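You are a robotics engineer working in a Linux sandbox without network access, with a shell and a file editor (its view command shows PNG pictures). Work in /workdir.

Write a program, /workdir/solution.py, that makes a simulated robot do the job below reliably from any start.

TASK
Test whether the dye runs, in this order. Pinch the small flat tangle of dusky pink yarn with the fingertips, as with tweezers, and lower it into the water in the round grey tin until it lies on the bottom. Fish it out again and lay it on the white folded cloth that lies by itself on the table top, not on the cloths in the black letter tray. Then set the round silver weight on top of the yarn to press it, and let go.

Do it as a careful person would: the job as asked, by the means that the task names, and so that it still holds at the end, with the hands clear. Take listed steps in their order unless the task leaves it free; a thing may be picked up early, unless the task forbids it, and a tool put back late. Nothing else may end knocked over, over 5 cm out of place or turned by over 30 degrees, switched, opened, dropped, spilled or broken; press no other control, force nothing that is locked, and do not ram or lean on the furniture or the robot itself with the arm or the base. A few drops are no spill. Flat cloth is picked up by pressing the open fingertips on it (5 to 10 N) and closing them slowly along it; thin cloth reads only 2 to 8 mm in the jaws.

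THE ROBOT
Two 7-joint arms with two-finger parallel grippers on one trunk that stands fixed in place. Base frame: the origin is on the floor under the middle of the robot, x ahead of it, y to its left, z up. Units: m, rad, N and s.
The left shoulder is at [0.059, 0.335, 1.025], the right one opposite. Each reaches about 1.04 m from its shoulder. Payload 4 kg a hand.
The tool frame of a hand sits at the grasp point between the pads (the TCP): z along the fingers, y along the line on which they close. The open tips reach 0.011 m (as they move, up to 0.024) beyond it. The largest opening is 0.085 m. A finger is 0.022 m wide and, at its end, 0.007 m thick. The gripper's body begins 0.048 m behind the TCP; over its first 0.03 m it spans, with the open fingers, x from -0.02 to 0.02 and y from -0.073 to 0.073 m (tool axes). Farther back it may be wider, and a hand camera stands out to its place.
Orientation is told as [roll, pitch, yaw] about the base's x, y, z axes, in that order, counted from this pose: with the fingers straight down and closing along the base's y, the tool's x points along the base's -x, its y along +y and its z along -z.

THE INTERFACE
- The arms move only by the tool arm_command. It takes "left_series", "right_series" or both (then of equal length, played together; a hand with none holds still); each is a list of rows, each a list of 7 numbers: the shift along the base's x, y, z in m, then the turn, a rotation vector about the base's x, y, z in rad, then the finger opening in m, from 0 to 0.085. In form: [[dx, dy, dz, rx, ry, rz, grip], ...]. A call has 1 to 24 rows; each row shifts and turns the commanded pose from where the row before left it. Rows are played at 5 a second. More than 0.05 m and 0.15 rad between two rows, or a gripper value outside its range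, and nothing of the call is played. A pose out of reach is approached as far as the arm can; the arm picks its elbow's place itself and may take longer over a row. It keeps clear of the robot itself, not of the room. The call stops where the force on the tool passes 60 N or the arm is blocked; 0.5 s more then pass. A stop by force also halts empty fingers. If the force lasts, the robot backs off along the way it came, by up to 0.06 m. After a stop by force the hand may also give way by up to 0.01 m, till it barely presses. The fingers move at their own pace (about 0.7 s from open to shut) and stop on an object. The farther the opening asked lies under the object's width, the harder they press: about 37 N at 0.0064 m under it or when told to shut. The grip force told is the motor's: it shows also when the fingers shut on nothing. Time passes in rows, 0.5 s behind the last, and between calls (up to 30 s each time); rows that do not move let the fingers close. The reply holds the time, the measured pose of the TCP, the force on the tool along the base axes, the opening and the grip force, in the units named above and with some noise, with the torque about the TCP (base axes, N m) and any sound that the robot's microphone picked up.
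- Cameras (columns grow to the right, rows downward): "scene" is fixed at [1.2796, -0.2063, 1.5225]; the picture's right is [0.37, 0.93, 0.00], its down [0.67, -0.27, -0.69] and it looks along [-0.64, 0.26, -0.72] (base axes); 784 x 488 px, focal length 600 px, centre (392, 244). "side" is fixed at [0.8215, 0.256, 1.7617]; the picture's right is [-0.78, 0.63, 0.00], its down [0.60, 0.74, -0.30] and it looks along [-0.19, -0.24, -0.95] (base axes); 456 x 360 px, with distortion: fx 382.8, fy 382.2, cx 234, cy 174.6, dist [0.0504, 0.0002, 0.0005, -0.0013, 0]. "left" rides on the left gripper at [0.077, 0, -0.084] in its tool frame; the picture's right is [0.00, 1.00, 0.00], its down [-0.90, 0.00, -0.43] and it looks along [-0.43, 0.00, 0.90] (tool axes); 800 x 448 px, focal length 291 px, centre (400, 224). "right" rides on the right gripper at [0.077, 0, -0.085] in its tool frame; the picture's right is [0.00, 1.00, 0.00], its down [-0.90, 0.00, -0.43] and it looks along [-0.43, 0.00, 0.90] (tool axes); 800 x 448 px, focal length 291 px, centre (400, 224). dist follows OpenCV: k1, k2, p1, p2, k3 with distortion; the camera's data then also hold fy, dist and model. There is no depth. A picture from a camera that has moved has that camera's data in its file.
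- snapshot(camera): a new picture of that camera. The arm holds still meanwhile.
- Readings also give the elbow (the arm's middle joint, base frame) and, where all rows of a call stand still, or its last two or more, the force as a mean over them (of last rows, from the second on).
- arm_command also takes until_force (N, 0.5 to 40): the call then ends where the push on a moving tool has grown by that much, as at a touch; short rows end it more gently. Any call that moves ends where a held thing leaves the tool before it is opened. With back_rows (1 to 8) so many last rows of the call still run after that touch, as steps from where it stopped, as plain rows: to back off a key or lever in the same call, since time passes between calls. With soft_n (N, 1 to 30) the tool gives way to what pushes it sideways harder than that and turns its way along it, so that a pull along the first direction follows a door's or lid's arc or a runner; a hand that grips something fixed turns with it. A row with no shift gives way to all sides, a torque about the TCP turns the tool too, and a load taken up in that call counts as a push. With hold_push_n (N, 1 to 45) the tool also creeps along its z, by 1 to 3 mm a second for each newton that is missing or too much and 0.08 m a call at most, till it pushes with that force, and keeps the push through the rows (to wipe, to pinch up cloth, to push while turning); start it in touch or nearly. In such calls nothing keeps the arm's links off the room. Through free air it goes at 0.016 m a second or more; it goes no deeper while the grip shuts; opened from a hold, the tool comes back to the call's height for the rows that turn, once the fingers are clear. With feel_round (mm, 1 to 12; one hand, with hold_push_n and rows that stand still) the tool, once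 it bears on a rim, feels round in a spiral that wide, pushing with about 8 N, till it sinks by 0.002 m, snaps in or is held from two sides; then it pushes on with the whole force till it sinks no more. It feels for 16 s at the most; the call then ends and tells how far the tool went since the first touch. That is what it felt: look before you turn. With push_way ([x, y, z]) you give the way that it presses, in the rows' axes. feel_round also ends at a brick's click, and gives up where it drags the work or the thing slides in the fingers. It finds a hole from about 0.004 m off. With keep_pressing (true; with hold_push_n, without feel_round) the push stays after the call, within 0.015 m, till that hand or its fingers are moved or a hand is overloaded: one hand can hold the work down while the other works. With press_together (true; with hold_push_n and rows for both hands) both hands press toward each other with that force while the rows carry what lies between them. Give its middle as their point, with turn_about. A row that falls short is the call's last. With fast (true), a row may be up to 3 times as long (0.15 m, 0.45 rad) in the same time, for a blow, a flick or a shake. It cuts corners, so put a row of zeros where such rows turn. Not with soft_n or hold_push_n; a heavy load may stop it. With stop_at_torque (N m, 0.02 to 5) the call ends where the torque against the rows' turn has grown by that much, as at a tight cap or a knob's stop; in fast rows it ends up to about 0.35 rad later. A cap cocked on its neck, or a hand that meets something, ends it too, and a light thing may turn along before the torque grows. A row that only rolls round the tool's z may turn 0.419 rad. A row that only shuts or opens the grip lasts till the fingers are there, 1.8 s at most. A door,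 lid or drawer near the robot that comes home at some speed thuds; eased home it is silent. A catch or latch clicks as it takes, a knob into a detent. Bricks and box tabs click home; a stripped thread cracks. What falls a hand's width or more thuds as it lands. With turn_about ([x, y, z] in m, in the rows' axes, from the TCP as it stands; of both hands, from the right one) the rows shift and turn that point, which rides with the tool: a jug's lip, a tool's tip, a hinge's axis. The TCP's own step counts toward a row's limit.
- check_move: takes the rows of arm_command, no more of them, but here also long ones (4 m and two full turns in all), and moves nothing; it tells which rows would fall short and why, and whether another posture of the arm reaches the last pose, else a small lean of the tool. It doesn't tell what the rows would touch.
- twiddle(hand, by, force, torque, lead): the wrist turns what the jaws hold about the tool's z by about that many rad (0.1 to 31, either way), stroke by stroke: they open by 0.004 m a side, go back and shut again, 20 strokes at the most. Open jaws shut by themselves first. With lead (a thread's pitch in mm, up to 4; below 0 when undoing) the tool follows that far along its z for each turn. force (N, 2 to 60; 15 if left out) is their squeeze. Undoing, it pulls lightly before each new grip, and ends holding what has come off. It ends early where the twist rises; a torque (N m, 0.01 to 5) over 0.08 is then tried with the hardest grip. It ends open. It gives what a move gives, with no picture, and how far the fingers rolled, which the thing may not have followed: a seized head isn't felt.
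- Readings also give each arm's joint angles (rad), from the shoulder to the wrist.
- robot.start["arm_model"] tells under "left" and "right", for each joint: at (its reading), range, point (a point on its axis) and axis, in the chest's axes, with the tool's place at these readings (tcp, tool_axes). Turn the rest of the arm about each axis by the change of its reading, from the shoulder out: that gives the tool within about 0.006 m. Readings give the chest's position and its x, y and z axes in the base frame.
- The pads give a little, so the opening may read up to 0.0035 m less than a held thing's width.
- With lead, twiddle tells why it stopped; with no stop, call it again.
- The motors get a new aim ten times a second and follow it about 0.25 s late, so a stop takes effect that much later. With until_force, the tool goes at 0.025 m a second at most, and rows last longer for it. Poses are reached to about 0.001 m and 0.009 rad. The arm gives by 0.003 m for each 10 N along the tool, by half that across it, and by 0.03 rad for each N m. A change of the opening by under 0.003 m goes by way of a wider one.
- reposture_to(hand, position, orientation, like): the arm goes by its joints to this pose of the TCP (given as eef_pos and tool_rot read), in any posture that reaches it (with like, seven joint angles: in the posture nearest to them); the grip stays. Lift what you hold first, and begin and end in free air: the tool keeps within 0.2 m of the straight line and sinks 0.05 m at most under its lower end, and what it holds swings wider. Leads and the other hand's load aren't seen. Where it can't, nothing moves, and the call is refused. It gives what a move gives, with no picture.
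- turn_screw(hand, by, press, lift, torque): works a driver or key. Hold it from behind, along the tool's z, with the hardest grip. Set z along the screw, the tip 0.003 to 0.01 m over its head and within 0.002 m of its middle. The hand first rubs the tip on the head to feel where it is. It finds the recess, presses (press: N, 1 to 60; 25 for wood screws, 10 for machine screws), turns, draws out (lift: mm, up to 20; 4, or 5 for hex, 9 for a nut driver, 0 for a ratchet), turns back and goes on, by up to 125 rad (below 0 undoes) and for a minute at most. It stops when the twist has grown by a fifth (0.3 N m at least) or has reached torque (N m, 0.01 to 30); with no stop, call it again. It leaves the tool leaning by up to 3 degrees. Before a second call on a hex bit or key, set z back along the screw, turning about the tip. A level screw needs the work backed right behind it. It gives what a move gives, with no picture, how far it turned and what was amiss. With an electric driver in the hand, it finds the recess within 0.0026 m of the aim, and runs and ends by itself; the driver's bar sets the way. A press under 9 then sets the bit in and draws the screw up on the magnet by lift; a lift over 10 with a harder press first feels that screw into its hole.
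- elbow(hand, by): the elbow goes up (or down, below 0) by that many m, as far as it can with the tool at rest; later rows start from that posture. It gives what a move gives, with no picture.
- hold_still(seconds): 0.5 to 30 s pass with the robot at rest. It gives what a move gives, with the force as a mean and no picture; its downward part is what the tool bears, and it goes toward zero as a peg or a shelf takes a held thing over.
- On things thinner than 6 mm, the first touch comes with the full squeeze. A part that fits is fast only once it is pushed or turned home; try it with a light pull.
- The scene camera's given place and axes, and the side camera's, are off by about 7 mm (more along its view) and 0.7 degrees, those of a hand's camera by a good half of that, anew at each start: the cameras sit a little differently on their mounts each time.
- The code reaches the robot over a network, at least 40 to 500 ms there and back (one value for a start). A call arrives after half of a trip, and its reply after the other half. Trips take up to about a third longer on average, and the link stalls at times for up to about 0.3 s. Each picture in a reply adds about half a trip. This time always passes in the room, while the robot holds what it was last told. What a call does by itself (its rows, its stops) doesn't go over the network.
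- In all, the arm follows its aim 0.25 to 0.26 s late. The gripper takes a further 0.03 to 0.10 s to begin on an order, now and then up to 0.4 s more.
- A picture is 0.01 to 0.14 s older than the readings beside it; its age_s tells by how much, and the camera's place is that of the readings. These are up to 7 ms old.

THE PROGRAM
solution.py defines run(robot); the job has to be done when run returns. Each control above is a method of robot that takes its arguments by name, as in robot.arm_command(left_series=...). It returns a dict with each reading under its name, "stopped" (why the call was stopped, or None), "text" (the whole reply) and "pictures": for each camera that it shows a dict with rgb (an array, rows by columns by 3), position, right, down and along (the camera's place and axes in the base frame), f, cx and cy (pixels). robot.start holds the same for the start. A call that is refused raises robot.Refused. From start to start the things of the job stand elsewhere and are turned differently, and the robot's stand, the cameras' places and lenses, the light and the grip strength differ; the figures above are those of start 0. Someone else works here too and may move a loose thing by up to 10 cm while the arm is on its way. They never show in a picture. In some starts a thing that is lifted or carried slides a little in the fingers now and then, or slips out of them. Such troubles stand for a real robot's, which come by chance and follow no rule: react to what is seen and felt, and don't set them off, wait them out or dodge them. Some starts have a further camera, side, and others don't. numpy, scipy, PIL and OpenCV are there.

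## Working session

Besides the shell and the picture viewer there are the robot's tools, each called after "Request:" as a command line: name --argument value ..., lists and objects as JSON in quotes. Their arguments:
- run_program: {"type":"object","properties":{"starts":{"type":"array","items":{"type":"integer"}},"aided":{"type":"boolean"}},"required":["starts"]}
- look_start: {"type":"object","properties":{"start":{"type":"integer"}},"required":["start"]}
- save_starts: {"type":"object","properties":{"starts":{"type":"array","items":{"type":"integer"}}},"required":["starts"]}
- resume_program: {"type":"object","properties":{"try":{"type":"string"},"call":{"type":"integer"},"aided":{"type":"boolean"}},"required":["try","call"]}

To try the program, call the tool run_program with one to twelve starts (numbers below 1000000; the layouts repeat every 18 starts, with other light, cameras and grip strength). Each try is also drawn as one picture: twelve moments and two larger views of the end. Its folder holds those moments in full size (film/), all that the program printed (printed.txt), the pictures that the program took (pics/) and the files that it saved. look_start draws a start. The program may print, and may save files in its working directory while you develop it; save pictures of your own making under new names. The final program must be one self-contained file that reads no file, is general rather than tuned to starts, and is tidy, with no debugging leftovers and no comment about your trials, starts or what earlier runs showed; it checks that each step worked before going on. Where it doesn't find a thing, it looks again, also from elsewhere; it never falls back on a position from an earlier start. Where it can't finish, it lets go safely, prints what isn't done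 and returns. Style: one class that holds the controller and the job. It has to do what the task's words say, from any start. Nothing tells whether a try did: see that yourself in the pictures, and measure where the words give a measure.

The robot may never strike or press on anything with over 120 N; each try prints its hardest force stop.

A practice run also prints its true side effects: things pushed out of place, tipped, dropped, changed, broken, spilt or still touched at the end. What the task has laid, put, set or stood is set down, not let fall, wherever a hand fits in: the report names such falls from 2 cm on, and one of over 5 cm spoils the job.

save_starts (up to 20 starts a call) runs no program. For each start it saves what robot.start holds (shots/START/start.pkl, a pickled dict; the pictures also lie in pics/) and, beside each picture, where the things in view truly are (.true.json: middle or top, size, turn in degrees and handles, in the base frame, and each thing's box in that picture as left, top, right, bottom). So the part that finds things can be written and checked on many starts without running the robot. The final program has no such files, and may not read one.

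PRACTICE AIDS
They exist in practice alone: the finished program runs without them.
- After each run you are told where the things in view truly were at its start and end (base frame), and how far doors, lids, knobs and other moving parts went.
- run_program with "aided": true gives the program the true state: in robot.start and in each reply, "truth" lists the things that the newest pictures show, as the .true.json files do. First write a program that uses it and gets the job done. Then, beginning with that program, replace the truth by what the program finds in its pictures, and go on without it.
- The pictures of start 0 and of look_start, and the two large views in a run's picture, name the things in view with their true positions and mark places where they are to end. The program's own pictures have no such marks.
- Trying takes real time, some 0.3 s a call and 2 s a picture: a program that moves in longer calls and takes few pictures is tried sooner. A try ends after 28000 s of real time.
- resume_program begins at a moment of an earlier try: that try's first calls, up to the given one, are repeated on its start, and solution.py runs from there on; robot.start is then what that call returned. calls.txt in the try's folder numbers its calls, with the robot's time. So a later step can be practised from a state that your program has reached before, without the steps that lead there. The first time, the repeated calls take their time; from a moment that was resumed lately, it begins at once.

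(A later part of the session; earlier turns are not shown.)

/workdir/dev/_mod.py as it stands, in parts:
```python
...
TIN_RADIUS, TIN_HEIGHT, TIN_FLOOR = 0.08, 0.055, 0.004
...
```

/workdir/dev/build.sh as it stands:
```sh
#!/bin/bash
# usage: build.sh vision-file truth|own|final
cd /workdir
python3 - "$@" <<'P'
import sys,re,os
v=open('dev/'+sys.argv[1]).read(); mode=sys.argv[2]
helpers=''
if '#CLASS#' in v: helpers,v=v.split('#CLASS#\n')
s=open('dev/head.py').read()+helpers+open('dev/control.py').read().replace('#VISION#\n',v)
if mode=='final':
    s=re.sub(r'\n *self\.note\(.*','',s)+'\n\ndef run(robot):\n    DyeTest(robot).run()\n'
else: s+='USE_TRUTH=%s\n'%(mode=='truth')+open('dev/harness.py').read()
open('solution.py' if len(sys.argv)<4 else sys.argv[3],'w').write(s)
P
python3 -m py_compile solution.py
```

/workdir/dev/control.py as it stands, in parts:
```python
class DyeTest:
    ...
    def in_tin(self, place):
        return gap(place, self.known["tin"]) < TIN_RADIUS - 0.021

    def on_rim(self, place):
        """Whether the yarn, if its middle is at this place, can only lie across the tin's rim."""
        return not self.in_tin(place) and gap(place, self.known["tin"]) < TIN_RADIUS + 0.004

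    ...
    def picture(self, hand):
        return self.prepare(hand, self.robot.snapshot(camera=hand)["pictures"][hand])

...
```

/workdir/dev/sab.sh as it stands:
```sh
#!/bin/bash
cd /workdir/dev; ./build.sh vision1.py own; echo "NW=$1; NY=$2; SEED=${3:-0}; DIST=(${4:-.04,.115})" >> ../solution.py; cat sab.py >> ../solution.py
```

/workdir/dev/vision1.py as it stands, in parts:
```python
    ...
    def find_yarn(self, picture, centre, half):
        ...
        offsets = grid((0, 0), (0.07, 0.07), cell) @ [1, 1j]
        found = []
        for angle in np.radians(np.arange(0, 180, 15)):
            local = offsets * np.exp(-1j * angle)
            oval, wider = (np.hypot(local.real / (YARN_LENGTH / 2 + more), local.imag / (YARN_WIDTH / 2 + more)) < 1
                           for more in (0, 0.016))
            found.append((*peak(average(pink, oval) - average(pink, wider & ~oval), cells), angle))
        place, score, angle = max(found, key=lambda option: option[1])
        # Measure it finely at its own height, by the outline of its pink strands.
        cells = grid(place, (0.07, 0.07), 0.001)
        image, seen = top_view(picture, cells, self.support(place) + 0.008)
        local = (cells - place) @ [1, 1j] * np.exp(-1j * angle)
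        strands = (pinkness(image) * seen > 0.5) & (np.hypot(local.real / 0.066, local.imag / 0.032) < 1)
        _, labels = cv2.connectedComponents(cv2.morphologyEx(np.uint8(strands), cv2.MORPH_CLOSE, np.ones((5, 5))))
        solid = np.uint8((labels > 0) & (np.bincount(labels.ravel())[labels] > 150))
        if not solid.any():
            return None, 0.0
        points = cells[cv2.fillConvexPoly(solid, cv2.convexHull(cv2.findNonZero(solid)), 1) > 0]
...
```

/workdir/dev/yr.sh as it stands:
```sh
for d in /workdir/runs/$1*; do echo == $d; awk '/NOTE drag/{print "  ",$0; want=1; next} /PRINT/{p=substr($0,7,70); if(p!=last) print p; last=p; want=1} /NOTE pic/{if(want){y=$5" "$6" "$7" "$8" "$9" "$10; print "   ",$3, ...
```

```bash
cd /workdir && python3 - <<'P'
s=open('dev/vision1.py').read()
def rep(a,b):
    global s
    assert s.count(a)==1,(s.count(a),a)
    s=s.replace(a,b)
rep('''        # Measure it finely at its own height, by the outline of its pink strands.
''','''        # If the tin's wall would hide that place, the yarn lies nearer, on the rim.
        eye = picture["position"]
        nearer = place + (eye[:2] - place) * (TIN_HEIGHT - 0.004) / (eye[2] - self.table - 0.012)
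        if "tin" in self.known and self.on_rim(nearer) and not self.in_tin(place):
            place = nearer
        # Measure it finely at its own height, by the outline of its pink strands.
''')
open('dev/vision1.py','w').write(s)
P
dev/sab.sh 0 2 5 .062,.074; grep -n "NOTE det yarn\|NOTE drag\|PRINT\|^[lr] .*touch" runs/022_start64/trace.txt | cut -c1-110 | sed -n '6,60p'
```

```text
42:NOTE det yarn 1.88 err [ 6.4 -1. ] -3.0
64:NOTE det yarn 1.65 err [ 4.8 -1. ] -3.0
69:NOTE det yarn 1.65 err [-43.7  11.7] 13.0
70:PRINT Setback: the yarn no longer lies between the fingertips
79:NOTE det yarn 1.79 err [ 6.4 -1. ] -3.0
101:NOTE det yarn 1.65 err [ 5.1 -1.2] -4.0
106:NOTE det yarn 1.65 err [-46.5  12.4] 13.0
107:PRINT Setback: the yarn no longer lies between the fingertips
116:NOTE det yarn 1.77 err [ 6.1 -1.3] -2.0
138:NOTE det yarn 1.65 err [ 4.7 -1. ] -3.0
143:NOTE det yarn 1.63 err [ 4.7 -1. ] -4.0
150:r t183.4 n22 3.0 [0.6951, -0.3021, 0.7717] F[-0.2, -0.4, 0.9] w0.0214 g33 q[0.0,0.9,0.0,1.4,-0.0,0.6,0.0] 
157:NOTE det yarn 2.05 err [ 1.8 -1. ] -3.0
163:NOTE det yarn 2.04 err [ 2.1 -0.8] -3.0
168:NOTE det yarn 1.94 err [ 2.7 -1.1] -3.0
173:PRINT Setback: ~y0.064
181:NOTE det yarn 1.76 err [ 5.7 -2.1] -3.0
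203:NOTE det yarn 1.65 err [ 5.1 -2.8] -4.0
208:NOTE det yarn 1.63 err [-33.6  19.8] 12.0
209:PRINT Setback: the yarn no longer lies between the fingertips
218:NOTE det yarn 1.69 err [13.1 -4.4] -10.0
240:NOTE det yarn 1.63 err [ 5.8 -3.2] -4.0
245:NOTE det yarn 1.63 err [-33.9  19.8] 12.0
246:PRINT Setback: the yarn no longer lies between the fingertips
255:NOTE det yarn 1.73 err [ 6.2 -2.4] -3.0
277:NOTE det yarn 1.63 err [ 5.3 -2.7] -4.0
279:r t336.4 n22 3.0 [0.7243, -0.2486, 0.8328] F[-0.2, 0.2, 1.0] w0.0001 g27 q[0.4,0.9,0.5,1.2,-0.5,0.9,-0.3] 
280:NOTE drag 0.0674 [-28.9417  10.       5.    ]
286:NOTE det yarn 1.65 err [ 5.4 -2.3] -4.0
291:NOTE det yarn 1.63 err [-33.4  20.6] 12.0
292:PRINT Setback: the yarn no longer lies between the fingertips
301:NOTE det yarn 1.74 err [ 6.9 -2.3] -3.0
323:NOTE det yarn 1.64 err [ 5.3 -2.3] -4.0
328:NOTE det yarn 1.63 err [ 5.7 -2.6] -4.0
332:PRINT Setback: the yarn slipped out of the fingers
340:NOTE det yarn 2.14 err [ 4.7 -0.6] -3.0
345:NOTE det yarn 2.18 err [3.9 1.1] -2.0
347:l t419.8 n24 3.0 [0.7115, -0.0457, 0.7622] F[-0.5, -0.4, 0.3] w0.0544 g0 q[0.6,1.2,0.0,0.7,0.2,1.0,-0.8] e
351:NOTE det yarn 2.20 err [3.2 0.2] -2.0
358:l t439.6 n22 3.0 [0.7213, 0.1342, 0.7803] F[-0.2, -0.4, 0.2] w0.0211 g29 q[0.2,1.0,-0.2,1.2,0.2,0.7,-0.1] 
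364:NOTE det yarn 2.14 err [ 4.1 -0.2] -2.0
370:l t456.0 n22 3.0 [0.6887, 0.2965, 0.7911] F[-0.2, 0.0, -0.4] w0.0443 g0 q[-0.0,0.9,-0.1,1.5,0.2,0.5,-0.1] 
379:NOTE det yarn 1.97 err [4.8 1. ] -0.0
381:PRINT Setback: the weight slipped out of the fingers
390:NOTE det yarn 2.32 err [ 3.8 -0.8] -5.0
399:l t491.1 n19 3.0 [0.7165, 0.2032, 0.8018] F[0.7, 1.3, -0.3] w0.0442 g1 q[0.1,0.9,-0.1,1.3,0.2,0.7,-0.1] e1
408:NOTE det yarn 1.98 err [4.6 0.9] -1.0
410:l t504.6 n14 4.0 [0.7218, 0.1346, 0.8253] F[-0.7, 1.2, -2.0] w0.0161 g33 q[0.2,0.9,-0.1,1.2,0.2,0.8,-0.1] 
422:PRINT Done: the dipped yarn lies on the cloth under the weight.
```

Request:
run_program --starts '[64,57,58,60]' --aided true

```text
start 64: the program ran to its end; ended at 233 s after 115 calls; force stops 0; side effects: none; picture: runs/023_start64/film.png
truly, at the start (base frame, m): yarn tangle middle [0.707, -0.065, 0.746], turned 61.0 degrees; striped tin middle [0.698, -0.302, 0.767], turned 32.0 degrees; folded cotton middle [0.72, 0.13, 0.745], turned -90.0 degrees; pattern weight middle [0.69, 0.296, 0.766], turned 30.0 degrees
truly, at the end (base frame, m): yarn tangle middle [0.717, 0.125, 0.757], turned 131.0 degrees; striped tin middle [0.698, -0.302, 0.767], turned 32.0 degrees; folded cotton middle [0.72, 0.13, 0.745], turned -90.0 degrees; pattern weight middle [0.72, 0.128, 0.79], turned 16.0 degrees; calico piece middle [0.928, -0.326, 0.854], its own corners [[0.861, -0.2, 0.816], [0.86, -0.437, 0.806], [1.019, -0.444, 0.856], [1.026, -0.21, 0.86]], 78% lying open; pin pot middle [0.72, -0.45, 0.752], turned -90.0 degrees
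truly, parts that move: copy key slides from 0 (shut) to 2 (open) mm: -0 at the start, -0 to -0 on the way, -0 at the end
Done: the dipped yarn lies on the cloth under the weight.

start 57: the program ran to its end; ended at 192 s after 101 calls; force stops 0; side effects: none; picture: runs/023_start57/film.png
truly, at the start (base frame, m): yarn tangle middle [0.744, -0.05, 0.746], turned 170.0 degrees; striped tin middle [0.722, -0.253, 0.767], turned -104.0 degrees; folded cotton middle [0.678, 0.163, 0.745], turned 83.0 degrees; pattern weight middle [0.685, 0.375, 0.766], turned -116.0 degrees
truly, at the end (base frame, m): yarn tangle middle [0.671, 0.156, 0.757], turned 137.0 degrees; striped tin middle [0.722, -0.253, 0.767], turned -104.0 degrees; folded cotton middle [0.678, 0.163, 0.745], turned 83.0 degrees; pattern weight middle [0.67, 0.159, 0.79], turned -135.0 degrees; calico piece middle [0.928, -0.275, 0.854], its own corners [[0.861, -0.15, 0.816], [0.86, -0.387, 0.806], [1.019, -0.394, 0.856], [1.026, -0.159, 0.86]], 78% lying open; pin pot middle [0.72, -0.4, 0.752], turned -90.0 degrees; stitched canvas middle [0.873, -0.59, 0.949], turned -93.0 degrees; table easel middle [0.885, -0.579, 0.98], turned -90.0 degrees
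truly, parts that move: copy key slides from 0 (shut) to 2 (open) mm: -0 at the start, -0 to -0 on the way, -0 at the end; copier power key slides from 0 (shut) to 2 (open) mm: -0 at the start, -0 to -0 on the way, -0 at the end
Done: the dipped yarn lies on the cloth under the weight.

start 58: the program ran to its end; ended at 219 s after 119 calls; force stops 0; side effects: none; picture: runs/023_start58/film.png
truly, at the start (base frame, m): yarn tangle middle [0.811, -0.091, 0.746], turned -43.0 degrees; striped tin middle [0.762, -0.267, 0.767], turned -108.0 degrees; folded cotton middle [0.784, 0.108, 0.745], turned 95.0 degrees; pattern weight middle [0.79, 0.322, 0.766], turned -73.0 degrees
truly, at the end (base frame, m): yarn tangle middle [0.794, 0.113, 0.757], turned -59.0 degrees; striped tin middle [0.762, -0.267, 0.767], turned -108.0 degrees; folded cotton middle [0.784, 0.108, 0.745], turned 95.0 degrees; pattern weight middle [0.791, 0.114, 0.79], turned -88.0 degrees; pin pot middle [0.77, -0.45, 0.752], turned -90.0 degrees; calico piece middle [0.978, -0.326, 0.854], its own corners [[0.911, -0.2, 0.816], [0.91, -0.438, 0.806], [1.069, -0.444, 0.856], [1.076, -0.21, 0.86]], 78% lying open
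truly, parts that move: copy key slides from 0 (shut) to 2 (open) mm: -0 at the start, -0 to -0 on the way, -0 at the end; copier power key slides from 0 (shut) to 2 (open) mm: -0 at the start, -0 to -0 on the way, -0 at the end
Done: the dipped yarn lies on the cloth under the weight.

start 60: the program ran to its end; ended at 200 s after 109 calls; force stops 0; side effects: none; picture: runs/023_start60/film.png
truly, at the start (base frame, m): yarn tangle middle [0.801, -0.186, 0.746], turned 44.0 degrees; striped tin middle [0.724, -0.332, 0.767], turned -179.0 degrees; folded cotton middle [0.741, 0.145, 0.745], turned -91.0 degrees; pattern weight middle [0.743, 0.323, 0.766], turned -12.0 degrees
truly, at the end (base frame, m): yarn tangle middle [0.735, 0.141, 0.757], turned -51.0 degrees; striped tin middle [0.724, -0.332, 0.767], turned -179.0 degrees; folded cotton middle [0.741, 0.145, 0.745], turned -91.0 degrees; pattern weight middle [0.739, 0.145, 0.789], turned -27.0 degrees; pin pot middle [0.77, -0.45, 0.752], turned -90.0 degrees; calico piece middle [0.978, -0.326, 0.854], its own corners [[0.911, -0.2, 0.816], [0.91, -0.438, 0.806], [1.069, -0.444, 0.856], [1.076, -0.21, 0.86]], 78% lying open
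truly, parts that move: copy key slides from 0 (shut) to 2 (open) mm: -0 at the start, -0 to -0 on the way, -0 at the end; copier power key slides from 0 (shut) to 2 (open) mm: -0 at the start, -0 to -0 on the way, -0 at the end
Done: the dipped yarn lies on the cloth under the weight.
```

```bash
cd /workdir && dev/yr.sh 023; python3 dev/rep.py 023 | cut -c1-600
```

```text
== /workdir/runs/023_start57
the fingers closed to 0.0 mm, not on the yarn| 6 yarn [0.804, -0.091, 0.746] y172.0 t0|~y0.066| 10 yarn [0.715, -0.188, 0.801] y95.0 t0|~y0.071| 18 yarn [0.742, -0.184, 0.801] y84.0 t0|Done: the dipped yarn lies on the cloth under the weight.|

== /workdir/runs/023_start58
the fingers closed to 0.0 mm, not on the yarn| 6 yarn [0.736, -0.056, 0.746] y-39.0 t0|~y0.067| 10 yarn [0.76, -0.199, 0.801] y-89.0 t0|~y0.072| 20 yarn [0.759, -0.193, 0.801] y-84.0 t0|Done: the dipped yarn lies on the cloth under the weight.|

== /workdir/runs/023_start60
~y0.063| 6 yarn [0.736, -0.372, 0.759] y-54.0 t180| NOTE drag 0.0168 [37.3713 10. -5. ]| 9 yarn [0.722, -0.332, 0.759] y-54.0 t180|~y0.070| 15 yarn [0.761, -0.272, 0.801] y-128.0 t180|Done: the dipped yarn lies on the cloth under the weight.|

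== /workdir/runs/023_start64
~y0.069| 6 yarn [0.705, -0.232, 0.801] y78.0 t0|~y0.064| 20 yarn [0.72, -0.242, 0.801] y65.0 t0|Done: the dipped yarn lies on the cloth under the weight.|

023_start57 t191.1 j2min 0.3 j1max 0.7 j3max 0.3 elb 1.15 yarn:0.00|Setback: the fingers closed to 0.0 mm, not on the yarn|Setback: ~y0.066|bottom 0.0029 0.0 0.751 t1|Setback: ~y0.071|tin:1.07|!yarn 1.72 err [9.  1.2] -7.0|!yarn 1.69 err [9.2 1.2] -7.0|set 0.0297|covers -0.0017 0.0014 457 0
023_start58 t218.0 j2min 0.3 j1max 0.5 j3max 0.7 elb 1.14 yarn:0.00|Setback: the fingers closed to 0.0 mm, not on the yarn|Setback: ~y0.067|!yarn 1.66 err [-8.8  2.5] 1.0|bottom 0.0025 0.0 0.751 t0|Setback: ~y0.072|tin:1.06|!yarn 1.62 err [-8.9 -1.6] -8.0|set 0.0241|covers 0.0007 -0.002 326 0|!weight 2.04 err [ 9.  20.3] 
023_start60 t199.8 j2min 0.3 j1max 0.6 j3max 0.6 elb 1.15 tin:1.07|Setback: ~y0.063|bottom 0.0047 0.0 0.751 t179|Setback: ~y0.070|tin:1.04|tin:0.93|tin:1.12|tin:1.06|!yarn 1.50 err [10.5 -7.7] -4.0|!yarn 1.54 err [10.7 -7.8] -4.0|set 0.0237|covers -0.0018 -0.0015 396 0|!weight 2.03 err [ 5.9 20.1] 
023_start64 t231.4 j2min 0.3 j1max 0.6 j3max 0.6 elb 1.17 Setback: ~y0.069|tin:1.01|tin:1.06|tin:0.99|tin:1.02|!yarn 1.61 err [ 9.1 -2.1] -7.0|bottom 0.0038 0.0 0.751 t4|Setback: ~y0.064|tin:1.07|tin:1.12|tin:1.04|tin:1.09|!yarn 1.65 err [ 8.6 -3.9] -7.0|set 0.0236|covers -0.0007 0.0012 388 0
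```

```bash
cd /workdir && dev/sab.sh 0 4 11 .04,.115; tail -1 solution.py
```

```text
    pickle.dump(dict(start=st,table=job.table,known=job.known,pics=job.pics,cases=job.cases),open('log.pkl','wb'))
```

Request:
run_program --starts '[54,55,56,63]' --aided true

```text
start 54: the program ran to its end; ended at 300 s after 143 calls; force stops 0; side effects: none; picture: runs/024_start54/film.png
truly, at the start (base frame, m): yarn tangle middle [0.749, -0.071, 0.746], turned 3.0 degrees; striped tin middle [0.741, -0.245, 0.767], turned -63.0 degrees; folded cotton middle [0.744, 0.109, 0.745], turned 4.0 degrees; pattern weight middle [0.778, 0.335, 0.766], turned 144.0 degrees
truly, at the end (base frame, m): yarn tangle middle [0.743, 0.11, 0.757], turned -55.0 degrees; striped tin middle [0.741, -0.245, 0.767], turned -63.0 degrees; folded cotton middle [0.744, 0.109, 0.745], turned 4.0 degrees; pattern weight middle [0.744, 0.109, 0.789], turned 126.0 degrees; pin pot middle [0.77, -0.45, 0.752], turned -90.0 degrees; calico piece middle [0.978, -0.326, 0.854], its own corners [[0.911, -0.2, 0.816], [0.91, -0.438, 0.806], [1.069, -0.444, 0.856], [1.076, -0.21, 0.86]], 78% lying open
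truly, parts that move: copy key slides from 0 (shut) to 2 (open) mm: -0 at the start, -0 to -0 on the way, -0 at the end; copier power key slides from 0 (shut) to 2 (open) mm: -0 at the start, -0 to -0 on the way, -0 at the end
Done: the dipped yarn lies on the cloth under the weight.

start 55: the program ran to its end; ended at 324 s after 161 calls; force stops 0; side effects: none; picture: runs/024_start55/film.png
truly, at the start (base frame, m): yarn tangle middle [0.823, -0.11, 0.746], turned -140.0 degrees; striped tin middle [0.723, -0.299, 0.767], turned -169.0 degrees; folded cotton middle [0.77, 0.08, 0.745], turned -90.0 degrees; pattern weight middle [0.986, 0.192, 0.766], turned -83.0 degrees; pin pot middle [0.77, -0.5, 0.752], turned -90.0 degrees
truly, at the end (base frame, m): yarn tangle middle [0.773, 0.083, 0.757], turned -57.0 degrees; striped tin middle [0.724, -0.302, 0.767], turned -169.0 degrees; folded cotton middle [0.77, 0.08, 0.745], turned -90.0 degrees; pattern weight middle [0.773, 0.083, 0.79], turned -98.0 degrees; calico piece middle [0.978, -0.376, 0.854], its own corners [[0.911, -0.25, 0.816], [0.91, -0.488, 0.806], [1.069, -0.494, 0.856], [1.076, -0.26, 0.86]], 78% lying open
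truly, parts that move: copy key slides from 0 (shut) to 2 (open) mm: -0 at the start, -0 to -0 on the way, -0 at the end; copier power key slides from 0 (shut) to 2 (open) mm: -0 at the start, -0 to -0 on the way, -0 at the end; copier lid turns from 0 (shut) to 80 (open) degrees: -0 at the start, -0 to -0 on the way, -0 at the end
Done: the dipped yarn lies on the cloth under the weight.

start 56: the program ran to its end; ended at 306 s after 155 calls; force stops 0; side effects: none; picture: runs/024_start56/film.png
truly, at the start (base frame, m): yarn tangle middle [0.723, -0.062, 0.746], turned -109.0 degrees; striped tin middle [0.729, -0.236, 0.767], turned 20.0 degrees; folded cotton middle [0.7, 0.116, 0.745], turned -147.0 degrees; pattern weight middle [0.636, 0.418, 0.766], turned -17.0 degrees; pin pot middle [0.72, -0.4, 0.752], turned -90.0 degrees
truly, at the end (base frame, m): yarn tangle middle [0.699, 0.12, 0.757], turned 128.0 degrees; striped tin middle [0.735, -0.262, 0.767], turned 18.0 degrees; folded cotton middle [0.7, 0.116, 0.745], turned -147.0 degrees; pattern weight middle [0.701, 0.124, 0.789], turned -44.0 degrees; calico piece middle [0.928, -0.276, 0.854], its own corners [[0.861, -0.15, 0.816], [0.86, -0.387, 0.806], [1.019, -0.394, 0.856], [1.026, -0.16, 0.86]], 78% lying open; pin pot middle [0.72, -0.4, 0.752], turned -90.0 degrees; stitched canvas middle [0.873, -0.591, 0.949], turned -93.0 degrees; table easel middle [0.884, -0.579, 0.98], turned -90.0 degrees
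truly, parts that move: copy key slides from 0 (shut) to 2 (open) mm: -0 at the start, -0 to -0 on the way, -0 at the end; copier power key slides from 0 (shut) to 2 (open) mm: -0 at the start, -0 to -0 on the way, -0 at the end
Done: the dipped yarn lies on the cloth under the weight.

start 63: the program ran to its end; ended at 271 s after 145 calls; force stops 0; side effects: none; picture: runs/024_start63/film.png
truly, at the start (base frame, m): yarn tangle middle [0.714, -0.058, 0.746], turned 110.0 degrees; striped tin middle [0.714, -0.287, 0.767], turned -120.0 degrees; folded cotton middle [0.72, 0.13, 0.745], turned -90.0 degrees; pattern weight middle [0.63, 0.344, 0.766], turned -95.0 degrees; pin pot middle [0.72, -0.45, 0.752], turned -90.0 degrees
truly, at the end (base frame, m): yarn tangle middle [0.72, 0.131, 0.757], turned -56.0 degrees; striped tin middle [0.718, -0.303, 0.767], turned -120.0 degrees; folded cotton middle [0.72, 0.13, 0.745], turned -90.0 degrees; pattern weight middle [0.724, 0.132, 0.79], turned -112.0 degrees; calico piece middle [0.928, -0.326, 0.854], its own corners [[0.861, -0.2, 0.816], [0.86, -0.437, 0.806], [1.019, -0.444, 0.856], [1.026, -0.21, 0.86]], 78% lying open; pin pot middle [0.72, -0.45, 0.752], turned -90.0 degrees
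truly, parts that move: copy key slides from 0 (shut) to 2 (open) mm: -0 at the start, -0 to -0 on the way, -0 at the end; copier power key slides from 0 (shut) to 2 (open) mm: -0 at the start, -0 to -0 on the way, -0 at the end
Done: the dipped yarn lies on the cloth under the weight.
```

```bash
cd /workdir && dev/yr.sh 024
```

```text
== /workdir/runs/024_start54
~y0.055| 6 yarn [0.747, -0.223, 0.76] y-93.0 t0|~y0.049| 10 yarn [0.755, -0.269, 0.76] y-115.0 t0|~y0.050| 18 yarn [0.74, -0.24, 0.76] y-81.0 t0|~y0.112| 22 yarn [0.727, -0.134, 0.746] y-77.0 t0| NOTE drag ease 0.02 [0.3904 0.9206 0. ] [-22.98 22. -5. ]|the fingers closed to 0.1 mm, not on the yarn| 26 yarn [0.744, -0.132, 0.746] y-98.0 t0| NOTE drag ease -0.0157 [0.1752 0.9845 0. ] [-10.0881 22. -5. ]| NOTE drag aside 0.0153 [ 0.384 -0.0873 0.0336] 0.0014| 30 yarn [0.744, -0.081, 0.746] y-64.0 t0|Done: the dipped yarn lies on the cloth under the weight.|

== /workdir/runs/024_start55
~y0.060| 6 yarn [0.715, -0.299, 0.76] y-103.0 t0|~y0.100| 10 yarn [0.714, -0.196, 0.746] y-53.0 t0| NOTE drag ease 0.0317 [-0.7872 0.6168 0. ] [51.9207 5. -5. ]| NOTE drag aside 0.0176 [ 0.0873 -0.0873 -0.0321] 0.0019| 14 yarn [0.738, -0.137, 0.746] y-83.0 t0|~y0.046| 21 yarn [0.723, -0.286, 0.76] y-93.0 t0|~y0.114| 25 yarn [0.713, -0.186, 0.746] y-68.0 t0| NOTE drag ease -0.0174 [-0.3352 0.9421 0. ] [ 19.5874 2. -10. ]| NOTE drag aside 0.0173 [ 0.0349 -0.1745 -0.0336] 0.0052| 29 yarn [0.745, -0.143, 0.746] y-75.0 t0|the weight slipped out of the fingers| 34 yarn [0.773, 0.083, 0.757] y-57.0 t0|Done: the dipped yarn lies on the cloth under the weight.|

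== /workdir/runs/024_start56
~y0.100| 6 yarn [0.736, -0.111, 0.746] y126.0 t180|~y0.104| 10 yarn [0.75, -0.136, 0.755] y131.0 t105| NOTE drag ease 0.045 [-0.7669 0.6417 0. ] [ 50.079 5. -10. ]| NOTE drag aside 0.0088 [ 0.0873 -0.1745 -0.0279] 0.0044| 14 yarn [0.704, -0.052, 0.746] y-75.0 t0|~y0.079| 22 yarn [0.773, -0.147, 0.746] y76.0 t180|~y0.050| 26 yarn [0.782, -0.157, 0.755] y176.0 t105| NOTE drag ease 0.0107 [0.9037 0.4282 0. ] [-64.6481 16. 5. ]| NOTE drag aside 0.0086 [0.2793 0.0873 0.0168] 0.0019| 30 yarn [0.706, -0.056, 0.746] y118.0 t0|Done: the dipped yarn lies on the cloth under the weight.|

== /workdir/runs/024_start63
~y0.049| 6 yarn [0.74, -0.258, 0.778] y125.0 t35|~y0.055| 12 yarn [0.713, -0.342, 0.759] y-91.0 t180| NOTE drag 0.0166 [ 0.7634 10. -5. ]| 15 yarn [0.712, -0.287, 0.759] y-90.0 t180|~y0.080| 21 yarn [0.728, -0.184, 0.755] y-63.0 t105| NOTE drag ease 0.045 [-0.8384 0.5451 0. ] [56.968 5. 0. ]| NOTE drag aside 0.0108 [ 0.0873 0. -0.0211] 0.0009| 26 yarn [0.689, -0.135, 0.746] y-88.0 t180|~y0.058| 29 yarn [0.729, -0.317, 0.759] y-139.0 t180|Done: the dipped yarn lies on the cloth under the weight.|
```

```bash
cd /workdir && dev/build.sh vision1.py final && wc -l solution.py && awk 'length>120{print FILENAME": "FNR": "length}' solution.py; grep -n "note\|truth\|open(\|pickle\|start [0-9]\|TODO" solution.py; python3 - <<'P'
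import ast,re
src=open('solution.py').read(); t=ast.parse(src)
names=[n.id for n in ast.walk(t) if isinstance(n,ast.Name) and isinstance(n.ctx,ast.Load)]
attrs=[n.attr for n in ast.walk(t) if isinstance(n,ast.Attribute) and isinstance(n.ctx,ast.Load)]
for n in t.body:
    if isinstance(n,ast.Assign):
        for x in ast.walk(n.targets[0]):
            if isinstance(x,ast.Name) and x.id not in names: print('unused const',x.id)
    if isinstance(n,ast.FunctionDef) and n.name not in names: print('unused fn',n.name)
    if isinstance(n,(ast.Import,ast.ImportFrom)):
        for a in n.names:
            if (a.asname or a.name) not in names: print('unused import',a.name)
    if isinstance(n,ast.ClassDef):
        for m in n.body:
            if isinstance(m,ast.FunctionDef) and m.name not in attrs: print('unused method',m.name)
for f in ast.walk(t):
    if isinstance(f,ast.FunctionDef):
        st={x.id for x in ast.walk(f) if isinstance(x,ast.Name) and isinstance(x.ctx,ast.Store)}|{a.arg for a in f.args.args}
        ld={x.id for x in ast.walk(f) if isinstance(x,ast.Name) and isinstance(x.ctx,ast.Load)}
        u=st-ld-{'_','self'}
        if u: print('unused local',f.name,u)
sa={n.attr for n in ast.walk(t) if isinstance(n,ast.Attribute) and isinstance(n.ctx,ast.Store)}
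print('unused attrs',sa-set(attrs))
P
sed -n 84,96p solution.py; sed -n 196,215p solution.py; grep -n -B3 -A3 "^    # ----" solution.py | head -70; tail -22 solution.py
```

```text
1026 solution.py
693:        """Look for a thing around its last place; note where it is and tell whether it is seen."""
unused method __init__
unused method find_tin
unused method find_weight
unused method find_yarn
unused method find_cloth
unused attrs set()
    stations = np.array([(0.011, pad, tip), (0.011, pad + 0.002, tip - 0.02),
                         (0.014, pad + 0.012, tip - 0.04), (0.02, 0.058 + 0.18 * opening, -0.048),
                         (0.02, 0.058 + 0.18 * opening, -0.07), (0.042, 0.045, -0.085),
                         (0.045, 0.045, -0.14)])
    edge = np.concatenate([np.linspace(a, b, 4) for a, b in zip(stations, stations[1:])])
    return np.concatenate([edge * [x, y, 1] for x in (-1, 1) for y in (-1, -0.5, 0, 0.5, 1)])


def project(camera, points):
    """The pixels at which a camera shows points of the base frame; far outside if behind it."""
    rays = points - camera["position"]
    depth = np.maximum(rays @ camera["along"], 1e-3)
    x, y = rays @ camera["right"] / depth, rays @ camera["down"] / depth
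        bare = 0.35 + 0.65 * ramp(beside / np.maximum(share, 0.05), 0.3, 0.8)
        for way in (-1, 1):
            steps = way * round(size / 2 / cell)
            sides.append(np.roll(edge, -steps, axis) * np.roll(bare, -steps - 4 * way, axis))
            shares.append(np.roll(share, -steps, axis))
    outline = np.sqrt(np.abs(np.multiply(sides, shares))).sum(0) / np.maximum(np.sum(shares, axis=0), 2.4)
    inside = (int((CLOTH_WIDTH - 0.04) / cell) | 1, int((CLOTH_LENGTH - 0.04) / cell) | 1)
    return outline ** 2 * ramp(cv2.blur(plain, inside) / np.maximum(cv2.blur(seen, inside), 0.1), 0.6, 0.92)


def peak(score, cells):
    """The place of the highest score, between cells, and that score."""
    i, j = np.unravel_index(score[1:-1, 1:-1].argmax(), np.subtract(score.shape, 2))
    near, place = score[i:i + 3, j:j + 3], cells[i + 1, j + 1]
    for (a, b), neighbour in ((near[::2, 1], cells[i + 2, j + 1]), (near[1, ::2], cells[i + 1, j + 2])):
        offset = (b - a) / max(4 * near[1, 1] - 2 * (a + b), 1e-9)
        place = place + np.clip(offset, -1, 1) * (neighbour - cells[i + 1, j + 1])
    return place, float(near[1, 1])


245-            # Headings are counted so that those around zero lie in mid range of the last joint.
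246-            self.heading[hand] = arm["at"][6] * np.sign(arm["axis"][6][2])
247-
248:    # ---------------------------------------------------------------- moving
249-
250-    def position(self, hand):
251-        return np.array(self.state[hand + "_eef_pos"])
--
372-                                                     orientation=orientation.tolist(), like=PLAIN_POSTURE)
373-                self.aim[hand], self.heading[hand] = self.position(hand), attitude[0]
374-
375:    # -------------------------------------------------------------- planning
376-
377-    def tcp_over(self, place, attitude, tip_height, opening):
378-        """The TCP position that puts the pinch over a place and the lowest tip at a height."""
--
503-                return place, attitude
504-        raise RuntimeError("the %s hand has no way to the %s" % (hand, name))
505-
506:    # ---------------------------------------------------------------- seeing
507-
508-    def calibrate(self, hand, pictures):
509-        """Find how the hand's camera sits on its mount from where it sees the open fingertips."""
--
680-        close, far = np.histogram(radii, (WEIGHT_RADIUS, 0.07, 0.11))[0]
681-        return abs(offset.real) < 0.018 and abs(offset.imag) < 0.01 and close > 60 + 2 * far
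682-
683:    # --------------------------------------------------------------- looking
684-
685-    def picture(self, hand):
686-        return self.prepare(hand, self.robot.snapshot(camera=hand)["pictures"][hand])
--
731-        turned = abs(wrap(self.known[name][2] - before[2], np.pi)) if name == "yarn" else 0.0
732-        return gap(before, self.known[name]) < tolerance and turned < 0.15
733-
734:    # --------------------------------------------------------------- the job
735-
736-    def approach_yarn(self, target):
737-        """Bring a hand over the yarn, look at it from there, and give the plan for that hand."""
                    step()
                    self.steps_done += 1
                return
            except (RuntimeError, self.robot.Refused) as setback:
                print("Setback:", setback)
                self.withdraw()

    def run(self):
        steps = (self.dip_yarn, self.lay_yarn, self.press_yarn)
        try:
            self.work(steps)
        except (LookupError, RuntimeError, self.robot.Refused) as trouble:
            print("Giving up:", trouble)
        self.withdraw()
        if self.steps_done == len(steps):
            print("Done: the dipped yarn lies on the cloth under the weight.")
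        else:
            print("Not done: " + "; ".join(STEP_NAMES[self.steps_done:]) + ".")


def run(robot):
    DyeTest(robot).run()
```

Request:
run_program --starts '[206,207,208,209,210,211,212,213,214,215,216,217]'

```text
start 206: the program ran to its end; ended at 136 s after 64 calls; force stops 0; side effects: none; picture: runs/025_start206/film.png
truly, at the start (base frame, m): yarn tangle middle [0.795, -0.086, 0.746], turned 78.0 degrees; striped tin middle [0.714, -0.238, 0.767], turned -89.0 degrees; folded cotton middle [0.732, 0.186, 0.745], turned 175.0 degrees; pattern weight middle [0.867, 0.52, 0.766], turned 152.0 degrees
truly, at the end (base frame, m): yarn tangle middle [0.735, 0.19, 0.757], turned 130.0 degrees; striped tin middle [0.714, -0.238, 0.767], turned -89.0 degrees; folded cotton middle [0.732, 0.186, 0.745], turned 175.0 degrees; pattern weight middle [0.737, 0.192, 0.79], turned 128.0 degrees; pin pot middle [0.77, -0.45, 0.752], turned -90.0 degrees; calico piece middle [0.978, -0.326, 0.854], its own corners [[0.911, -0.2, 0.816], [0.91, -0.438, 0.806], [1.069, -0.444, 0.856], [1.076, -0.21, 0.86]], 78% lying open
truly, parts that move: copy key slides from 0 (shut) to 2 (open) mm: -0 at the start, -0 to -0 on the way, -0 at the end; copier power key slides from 0 (shut) to 2 (open) mm: -0 at the start, -0 to -0 on the way, -0 at the end
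Done: the dipped yarn lies on the cloth under the weight.

start 207: the program ran to its end; ended at 131 s after 63 calls; force stops 0; side effects: none; picture: runs/025_start207/film.png
truly, at the start (base frame, m): yarn tangle middle [0.714, -0.058, 0.746], turned 110.0 degrees; striped tin middle [0.714, -0.287, 0.767], turned -120.0 degrees; folded cotton middle [0.72, 0.13, 0.745], turned -90.0 degrees; pattern weight middle [0.63, 0.344, 0.766], turned -95.0 degrees
truly, at the end (base frame, m): yarn tangle middle [0.722, 0.131, 0.757], turned 132.0 degrees; striped tin middle [0.714, -0.287, 0.767], turned -120.0 degrees; folded cotton middle [0.72, 0.13, 0.745], turned -90.0 degrees; pattern weight middle [0.723, 0.135, 0.789], turned -113.0 degrees; calico piece middle [0.928, -0.326, 0.854], its own corners [[0.861, -0.2, 0.816], [0.86, -0.437, 0.806], [1.019, -0.444, 0.856], [1.026, -0.21, 0.86]], 78% lying open; pin pot middle [0.72, -0.45, 0.752], turned -90.0 degrees
truly, parts that move: copy key slides from 0 (shut) to 2 (open) mm: -0 at the start, -0 to -0 on the way, -0 at the end; copier power key slides from 0 (shut) to 2 (open) mm: -0 at the start, -0 to -0 on the way, -0 at the end
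Done: the dipped yarn lies on the cloth under the weight.

start 208: the program ran to its end; ended at 116 s after 63 calls; force stops 0; side effects: none; picture: runs/025_start208/film.png
truly, at the start (base frame, m): yarn tangle middle [0.707, -0.065, 0.746], turned 61.0 degrees; striped tin middle [0.698, -0.302, 0.767], turned 32.0 degrees; folded cotton middle [0.72, 0.13, 0.745], turned -90.0 degrees; pattern weight middle [0.69, 0.296, 0.766], turned 30.0 degrees; pin pot middle [0.72, -0.45, 0.752], turned -90.0 degrees
truly, at the end (base frame, m): yarn tangle middle [0.722, 0.13, 0.757], turned 127.0 degrees; striped tin middle [0.698, -0.302, 0.767], turned 32.0 degrees; folded cotton middle [0.72, 0.13, 0.745], turned -90.0 degrees; pattern weight middle [0.722, 0.131, 0.79], turned 17.0 degrees; calico piece middle [0.928, -0.326, 0.854], its own corners [[0.861, -0.2, 0.816], [0.86, -0.437, 0.806], [1.019, -0.444, 0.856], [1.026, -0.21, 0.86]], 78% lying open; pin pot middle [0.72, -0.45, 0.752], turned -90.0 degrees
truly, parts that move: copy key slides from 0 (shut) to 2 (open) mm: -0 at the start, -0 to -0 on the way, -0 at the end
Done: the dipped yarn lies on the cloth under the weight.

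start 209: the program ran to its end; ended at 122 s after 64 calls; force stops 0; side effects: none; picture: runs/025_start209/film.png
truly, at the start (base frame, m): yarn tangle middle [0.74, -0.01, 0.746], turned -90.0 degrees; striped tin middle [0.714, -0.162, 0.767], turned 100.0 degrees; folded cotton middle [0.704, 0.168, 0.745], turned 159.0 degrees; pattern weight middle [0.785, 0.451, 0.766], turned 164.0 degrees; pin pot middle [0.72, -0.4, 0.752], turned -90.0 degrees
truly, at the end (base frame, m): yarn tangle middle [0.71, 0.171, 0.757], turned -49.0 degrees; striped tin middle [0.714, -0.162, 0.767], turned 100.0 degrees; folded cotton middle [0.704, 0.168, 0.745], turned 159.0 degrees; pattern weight middle [0.711, 0.172, 0.79], turned 140.0 degrees; calico piece middle [0.928, -0.275, 0.854], its own corners [[0.861, -0.15, 0.816], [0.86, -0.387, 0.806], [1.019, -0.394, 0.856], [1.026, -0.159, 0.86]], 78% lying open; pin pot middle [0.72, -0.4, 0.752], turned -90.0 degrees; easel clamp middle [0.906, -0.588, 1.091], slid to -0.0 (shut 0.0, open 0.03); stitched canvas middle [0.873, -0.59, 0.949], turned -93.0 degrees; table easel middle [0.885, -0.579, 0.98], turned -90.0 degrees
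truly, parts that move: easel clamp slides from 0 (shut) to 30 (open) mm: -0 at the start, -0 to -0 on the way, -0 at the end; copy key slides from 0 (shut) to 2 (open) mm: -0 at the start, -0 to -0 on the way, -0 at the end; copier power key slides from 0 (shut) to 2 (open) mm: -0 at the start, -0 to -0 on the way, -0 at the end
Done: the dipped yarn lies on the cloth under the weight.

start 210: the program ran to its end; ended at 182 s after 76 calls; force stops 0; side effects: none; picture: runs/025_start210/film.png
truly, at the start (base frame, m): yarn tangle middle [0.733, -0.076, 0.746], turned -133.0 degrees; striped tin middle [0.682, -0.304, 0.767], turned 133.0 degrees; folded cotton middle [0.672, 0.105, 0.745], turned -92.0 degrees; pattern weight middle [0.802, 0.359, 0.766], turned -54.0 degrees
truly, at the end (base frame, m): yarn tangle middle [0.678, 0.111, 0.757], turned -51.0 degrees; striped tin middle [0.682, -0.304, 0.767], turned 133.0 degrees; folded cotton middle [0.672, 0.105, 0.745], turned -92.0 degrees; pattern weight middle [0.676, 0.109, 0.79], turned -88.0 degrees; calico piece middle [0.928, -0.326, 0.854], its own corners [[0.861, -0.2, 0.816], [0.86, -0.437, 0.806], [1.019, -0.444, 0.856], [1.026, -0.21, 0.86]], 78% lying open; pin pot middle [0.72, -0.45, 0.752], turned -90.0 degrees
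truly, parts that move: copy key slides from 0 (shut) to 2 (open) mm: -0 at the start, -0 to -0 on the way, -0 at the end; copier power key slides from 0 (shut) to 2 (open) mm: -0 at the start, -0 to -0 on the way, -0 at the end
Setback: the weight slipped out of the fingers
Done: the dipped yarn lies on the cloth under the weight.

start 211: the program ran to its end; ended at 198 s after 102 calls; force stops 0; side effects: none; picture: runs/025_start211/film.png
truly, at the start (base frame, m): yarn tangle middle [0.65, -0.014, 0.746], turned -75.0 degrees; striped tin middle [0.663, -0.269, 0.767], turned 171.0 degrees; folded cotton middle [0.693, 0.222, 0.745], turned -92.0 degrees; pattern weight middle [0.583, 0.496, 0.766], turned -125.0 degrees
truly, at the end (base frame, m): yarn tangle middle [0.699, 0.226, 0.757], turned -47.0 degrees; striped tin middle [0.663, -0.269, 0.767], turned 171.0 degrees; folded cotton middle [0.693, 0.222, 0.745], turned -92.0 degrees; pattern weight middle [0.698, 0.225, 0.79], turned -148.0 degrees; calico piece middle [0.878, -0.276, 0.854], its own corners [[0.811, -0.15, 0.816], [0.81, -0.387, 0.806], [0.969, -0.394, 0.856], [0.976, -0.16, 0.86]], 78% lying open; pin pot middle [0.67, -0.4, 0.752], turned -90.0 degrees; stitched canvas middle [0.823, -0.591, 0.949], turned -93.0 degrees; table easel middle [0.834, -0.579, 0.98], turned -90.0 degrees; folded calico middle [0.958, -0.263, 0.849], turned -91.0 degrees; folded calico middle [0.95, -0.263, 0.828], turned -89.0 degrees; folded calico middle [0.963, -0.263, 0.809], turned -90.0 degrees
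truly, parts that move: copy key slides from 0 (shut) to 2 (open) mm: -0 at the start, -0 to -0 on the way, -0 at the end; copier power key slides from 0 (shut) to 2 (open) mm: -0 at the start, -0 to -0 on the way, -0 at the end
Setback: the yarn slipped out of the fingers
Setback: the weight slipped out of the fingers
Done: the dipped yarn lies on the cloth under the weight.

start 212: the program ran to its end; ended at 120 s after 64 calls; force stops 0; side effects: none; picture: runs/025_start212/film.png
truly, at the start (base frame, m): yarn tangle middle [0.687, -0.12, 0.746], turned 109.0 degrees; striped tin middle [0.691, -0.315, 0.767], turned -168.0 degrees; folded cotton middle [0.666, 0.036, 0.745], turned 89.0 degrees; pattern weight middle [0.74, 0.22, 0.766], turned 86.0 degrees; pin pot middle [0.72, -0.5, 0.752], turned -90.0 degrees
truly, at the end (base frame, m): yarn tangle middle [0.666, 0.034, 0.757], turned 125.0 degrees; striped tin middle [0.691, -0.315, 0.767], turned -168.0 degrees; folded cotton middle [0.666, 0.036, 0.745], turned 89.0 degrees; pattern weight middle [0.669, 0.038, 0.79], turned 69.0 degrees; calico piece middle [0.928, -0.376, 0.854], its own corners [[0.861, -0.25, 0.816], [0.86, -0.487, 0.806], [1.019, -0.494, 0.856], [1.026, -0.26, 0.86]], 78% lying open; pin pot middle [0.72, -0.5, 0.752], turned -90.0 degrees
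truly, parts that move: copy key slides from 0 (shut) to 2 (open) mm: -0 at the start, -0 to -0 on the way, -0 at the end; copier power key slides from 0 (shut) to 2 (open) mm: -0 at the start, -0 to -0 on the way, -0 at the end
Done: the dipped yarn lies on the cloth under the weight.

start 213: the program ran to its end; ended at 116 s after 63 calls; force stops 0; side effects: none; picture: runs/025_start213/film.png
truly, at the start (base frame, m): yarn tangle middle [0.66, -0.102, 0.746], turned 106.0 degrees; striped tin middle [0.717, -0.293, 0.767], turned -171.0 degrees; folded cotton middle [0.72, 0.09, 0.745], turned 9.0 degrees; pattern weight middle [0.634, 0.368, 0.766], turned -35.0 degrees; pin pot middle [0.72, -0.45, 0.752], turned -90.0 degrees
truly, at the end (base frame, m): yarn tangle middle [0.716, 0.088, 0.757], turned 127.0 degrees; striped tin middle [0.717, -0.293, 0.767], turned -171.0 degrees; folded cotton middle [0.72, 0.09, 0.745], turned 9.0 degrees; pattern weight middle [0.719, 0.092, 0.79], turned -58.0 degrees; calico piece middle [0.928, -0.325, 0.854], its own corners [[0.861, -0.2, 0.816], [0.86, -0.437, 0.806], [1.019, -0.444, 0.856], [1.026, -0.209, 0.86]], 78% lying open; pin pot middle [0.72, -0.45, 0.752], turned -90.0 degrees
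Done: the dipped yarn lies on the cloth under the weight.

start 214: the program ran to its end; ended at 145 s after 75 calls; force stops 0; side effects: none; picture: runs/025_start214/film.png
truly, at the start (base frame, m): yarn tangle middle [0.72, -0.051, 0.746], turned 20.0 degrees; striped tin middle [0.681, -0.268, 0.767], turned 89.0 degrees; folded cotton middle [0.684, 0.219, 0.745], turned 169.0 degrees; pattern weight middle [0.884, 0.269, 0.766], turned 139.0 degrees
truly, at the end (base frame, m): yarn tangle middle [0.687, 0.222, 0.757], turned 134.0 degrees; striped tin middle [0.681, -0.268, 0.767], turned 89.0 degrees; folded cotton middle [0.684, 0.219, 0.745], turned 169.0 degrees; pattern weight middle [0.689, 0.221, 0.79], turned 134.0 degrees; calico piece middle [0.928, -0.275, 0.854], its own corners [[0.861, -0.15, 0.816], [0.86, -0.387, 0.806], [1.019, -0.394, 0.856], [1.026, -0.159, 0.86]], 78% lying open; pin pot middle [0.72, -0.4, 0.752], turned -90.0 degrees; easel clamp middle [0.906, -0.588, 1.091], slid to -0.0 (shut 0.0, open 0.03); stitched canvas middle [0.873, -0.59, 0.949], turned -93.0 degrees; table easel middle [0.885, -0.579, 0.98], turned -90.0 degrees
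truly, parts that move: easel clamp slides from 0 (shut) to 30 (open) mm: -0 at the start, -0 to -0 on the way, -0 at the end; copy key slides from 0 (shut) to 2 (open) mm: -0 at the start, -0 to -0 on the way, -0 at the end; copier power key slides from 0 (shut) to 2 (open) mm: -0 at the start, -0 to -0 on the way, -0 at the end; copier lid turns from 0 (shut) to 80 (open) degrees: -0 at the start, -0 to -0 on the way, -0 at the end
Setback: the fingers closed to 0.0 mm, not on the yarn
Done: the dipped yarn lies on the cloth under the weight.

start 215: the program ran to its end; ended at 137 s after 76 calls; force stops 0; side effects: none; picture: runs/025_start215/film.png
truly, at the start (base frame, m): yarn tangle middle [0.668, -0.058, 0.746], turned -116.0 degrees; striped tin middle [0.661, -0.309, 0.767], turned -91.0 degrees; folded cotton middle [0.707, 0.176, 0.745], turned -119.0 degrees; pattern weight middle [0.761, 0.361, 0.766], turned 167.0 degrees
truly, at the end (base frame, m): yarn tangle middle [0.716, 0.18, 0.757], turned -51.0 degrees; striped tin middle [0.661, -0.309, 0.767], turned -91.0 degrees; folded cotton middle [0.707, 0.176, 0.745], turned -119.0 degrees; pattern weight middle [0.715, 0.182, 0.789], turned 152.0 degrees; calico piece middle [0.928, -0.326, 0.854], its own corners [[0.861, -0.2, 0.816], [0.86, -0.437, 0.806], [1.019, -0.444, 0.856], [1.026, -0.21, 0.86]], 78% lying open; pin pot middle [0.72, -0.45, 0.752], turned -90.0 degrees
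truly, parts that move: copier power key slides from 0 (shut) to 2 (open) mm: -0 at the start, -0 to -0 on the way, -0 at the end; copy key slides from 0 (shut) to 2 (open) mm: -0 at the start, -0 to -0 on the way, -0 at the end
Done: the dipped yarn lies on the cloth under the weight.

start 216: the program ran to its end; ended at 122 s after 67 calls; force stops 0; side effects: none; picture: runs/025_start216/film.png
truly, at the start (base frame, m): yarn tangle middle [0.749, -0.071, 0.746], turned 3.0 degrees; striped tin middle [0.741, -0.245, 0.767], turned -63.0 degrees; folded cotton middle [0.744, 0.109, 0.745], turned 4.0 degrees; pattern weight middle [0.778, 0.335, 0.766], turned 144.0 degrees
truly, at the end (base frame, m): yarn tangle middle [0.746, 0.112, 0.757], turned -54.0 degrees; striped tin middle [0.741, -0.245, 0.767], turned -63.0 degrees; folded cotton middle [0.744, 0.109, 0.745], turned 4.0 degrees; pattern weight middle [0.746, 0.111, 0.79], turned 118.0 degrees; pin pot middle [0.77, -0.45, 0.752], turned -90.0 degrees; calico piece middle [0.978, -0.326, 0.854], its own corners [[0.911, -0.2, 0.816], [0.91, -0.438, 0.806], [1.069, -0.444, 0.856], [1.076, -0.21, 0.86]], 78% lying open
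truly, parts that move: copy key slides from 0 (shut) to 2 (open) mm: -0 at the start, -0 to -0 on the way, -0 at the end; copier power key slides from 0 (shut) to 2 (open) mm: -0 at the start, -0 to -0 on the way, -0 at the end
Done: the dipped yarn lies on the cloth under the weight.

start 217: the program ran to its end; ended at 196 s after 85 calls; force stops 0; side effects: none; picture: runs/025_start217/film.png
truly, at the start (base frame, m): yarn tangle middle [0.823, -0.11, 0.746], turned -140.0 degrees; striped tin middle [0.723, -0.299, 0.767], turned -168.0 degrees; folded cotton middle [0.77, 0.08, 0.745], turned -90.0 degrees; pattern weight middle [0.986, 0.192, 0.766], turned -83.0 degrees
truly, at the end (base frame, m): yarn tangle middle [0.778, 0.084, 0.757], turned -58.0 degrees; striped tin middle [0.723, -0.299, 0.767], turned -169.0 degrees; folded cotton middle [0.77, 0.08, 0.745], turned -90.0 degrees; pattern weight middle [0.776, 0.082, 0.79], turned -96.0 degrees; calico piece middle [0.978, -0.375, 0.854], its own corners [[0.911, -0.25, 0.816], [0.91, -0.487, 0.806], [1.069, -0.494, 0.856], [1.076, -0.259, 0.86]], 78% lying open
truly, parts that move: copy key slides from 0 (shut) to 2 (open) mm: -0 at the start, -0 to -0 on the way, -0 at the end; copier power key slides from 0 (shut) to 2 (open) mm: -0 at the start, -0 to -0 on the way, -0 at the end; copier lid turns from 0 (shut) to 80 (open) degrees: -0 at the start, -0 to -0 on the way, -0 at the end
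Setback: the left hand did not reach its pose
Done: the dipped yarn lies on the cloth under the weight.
```

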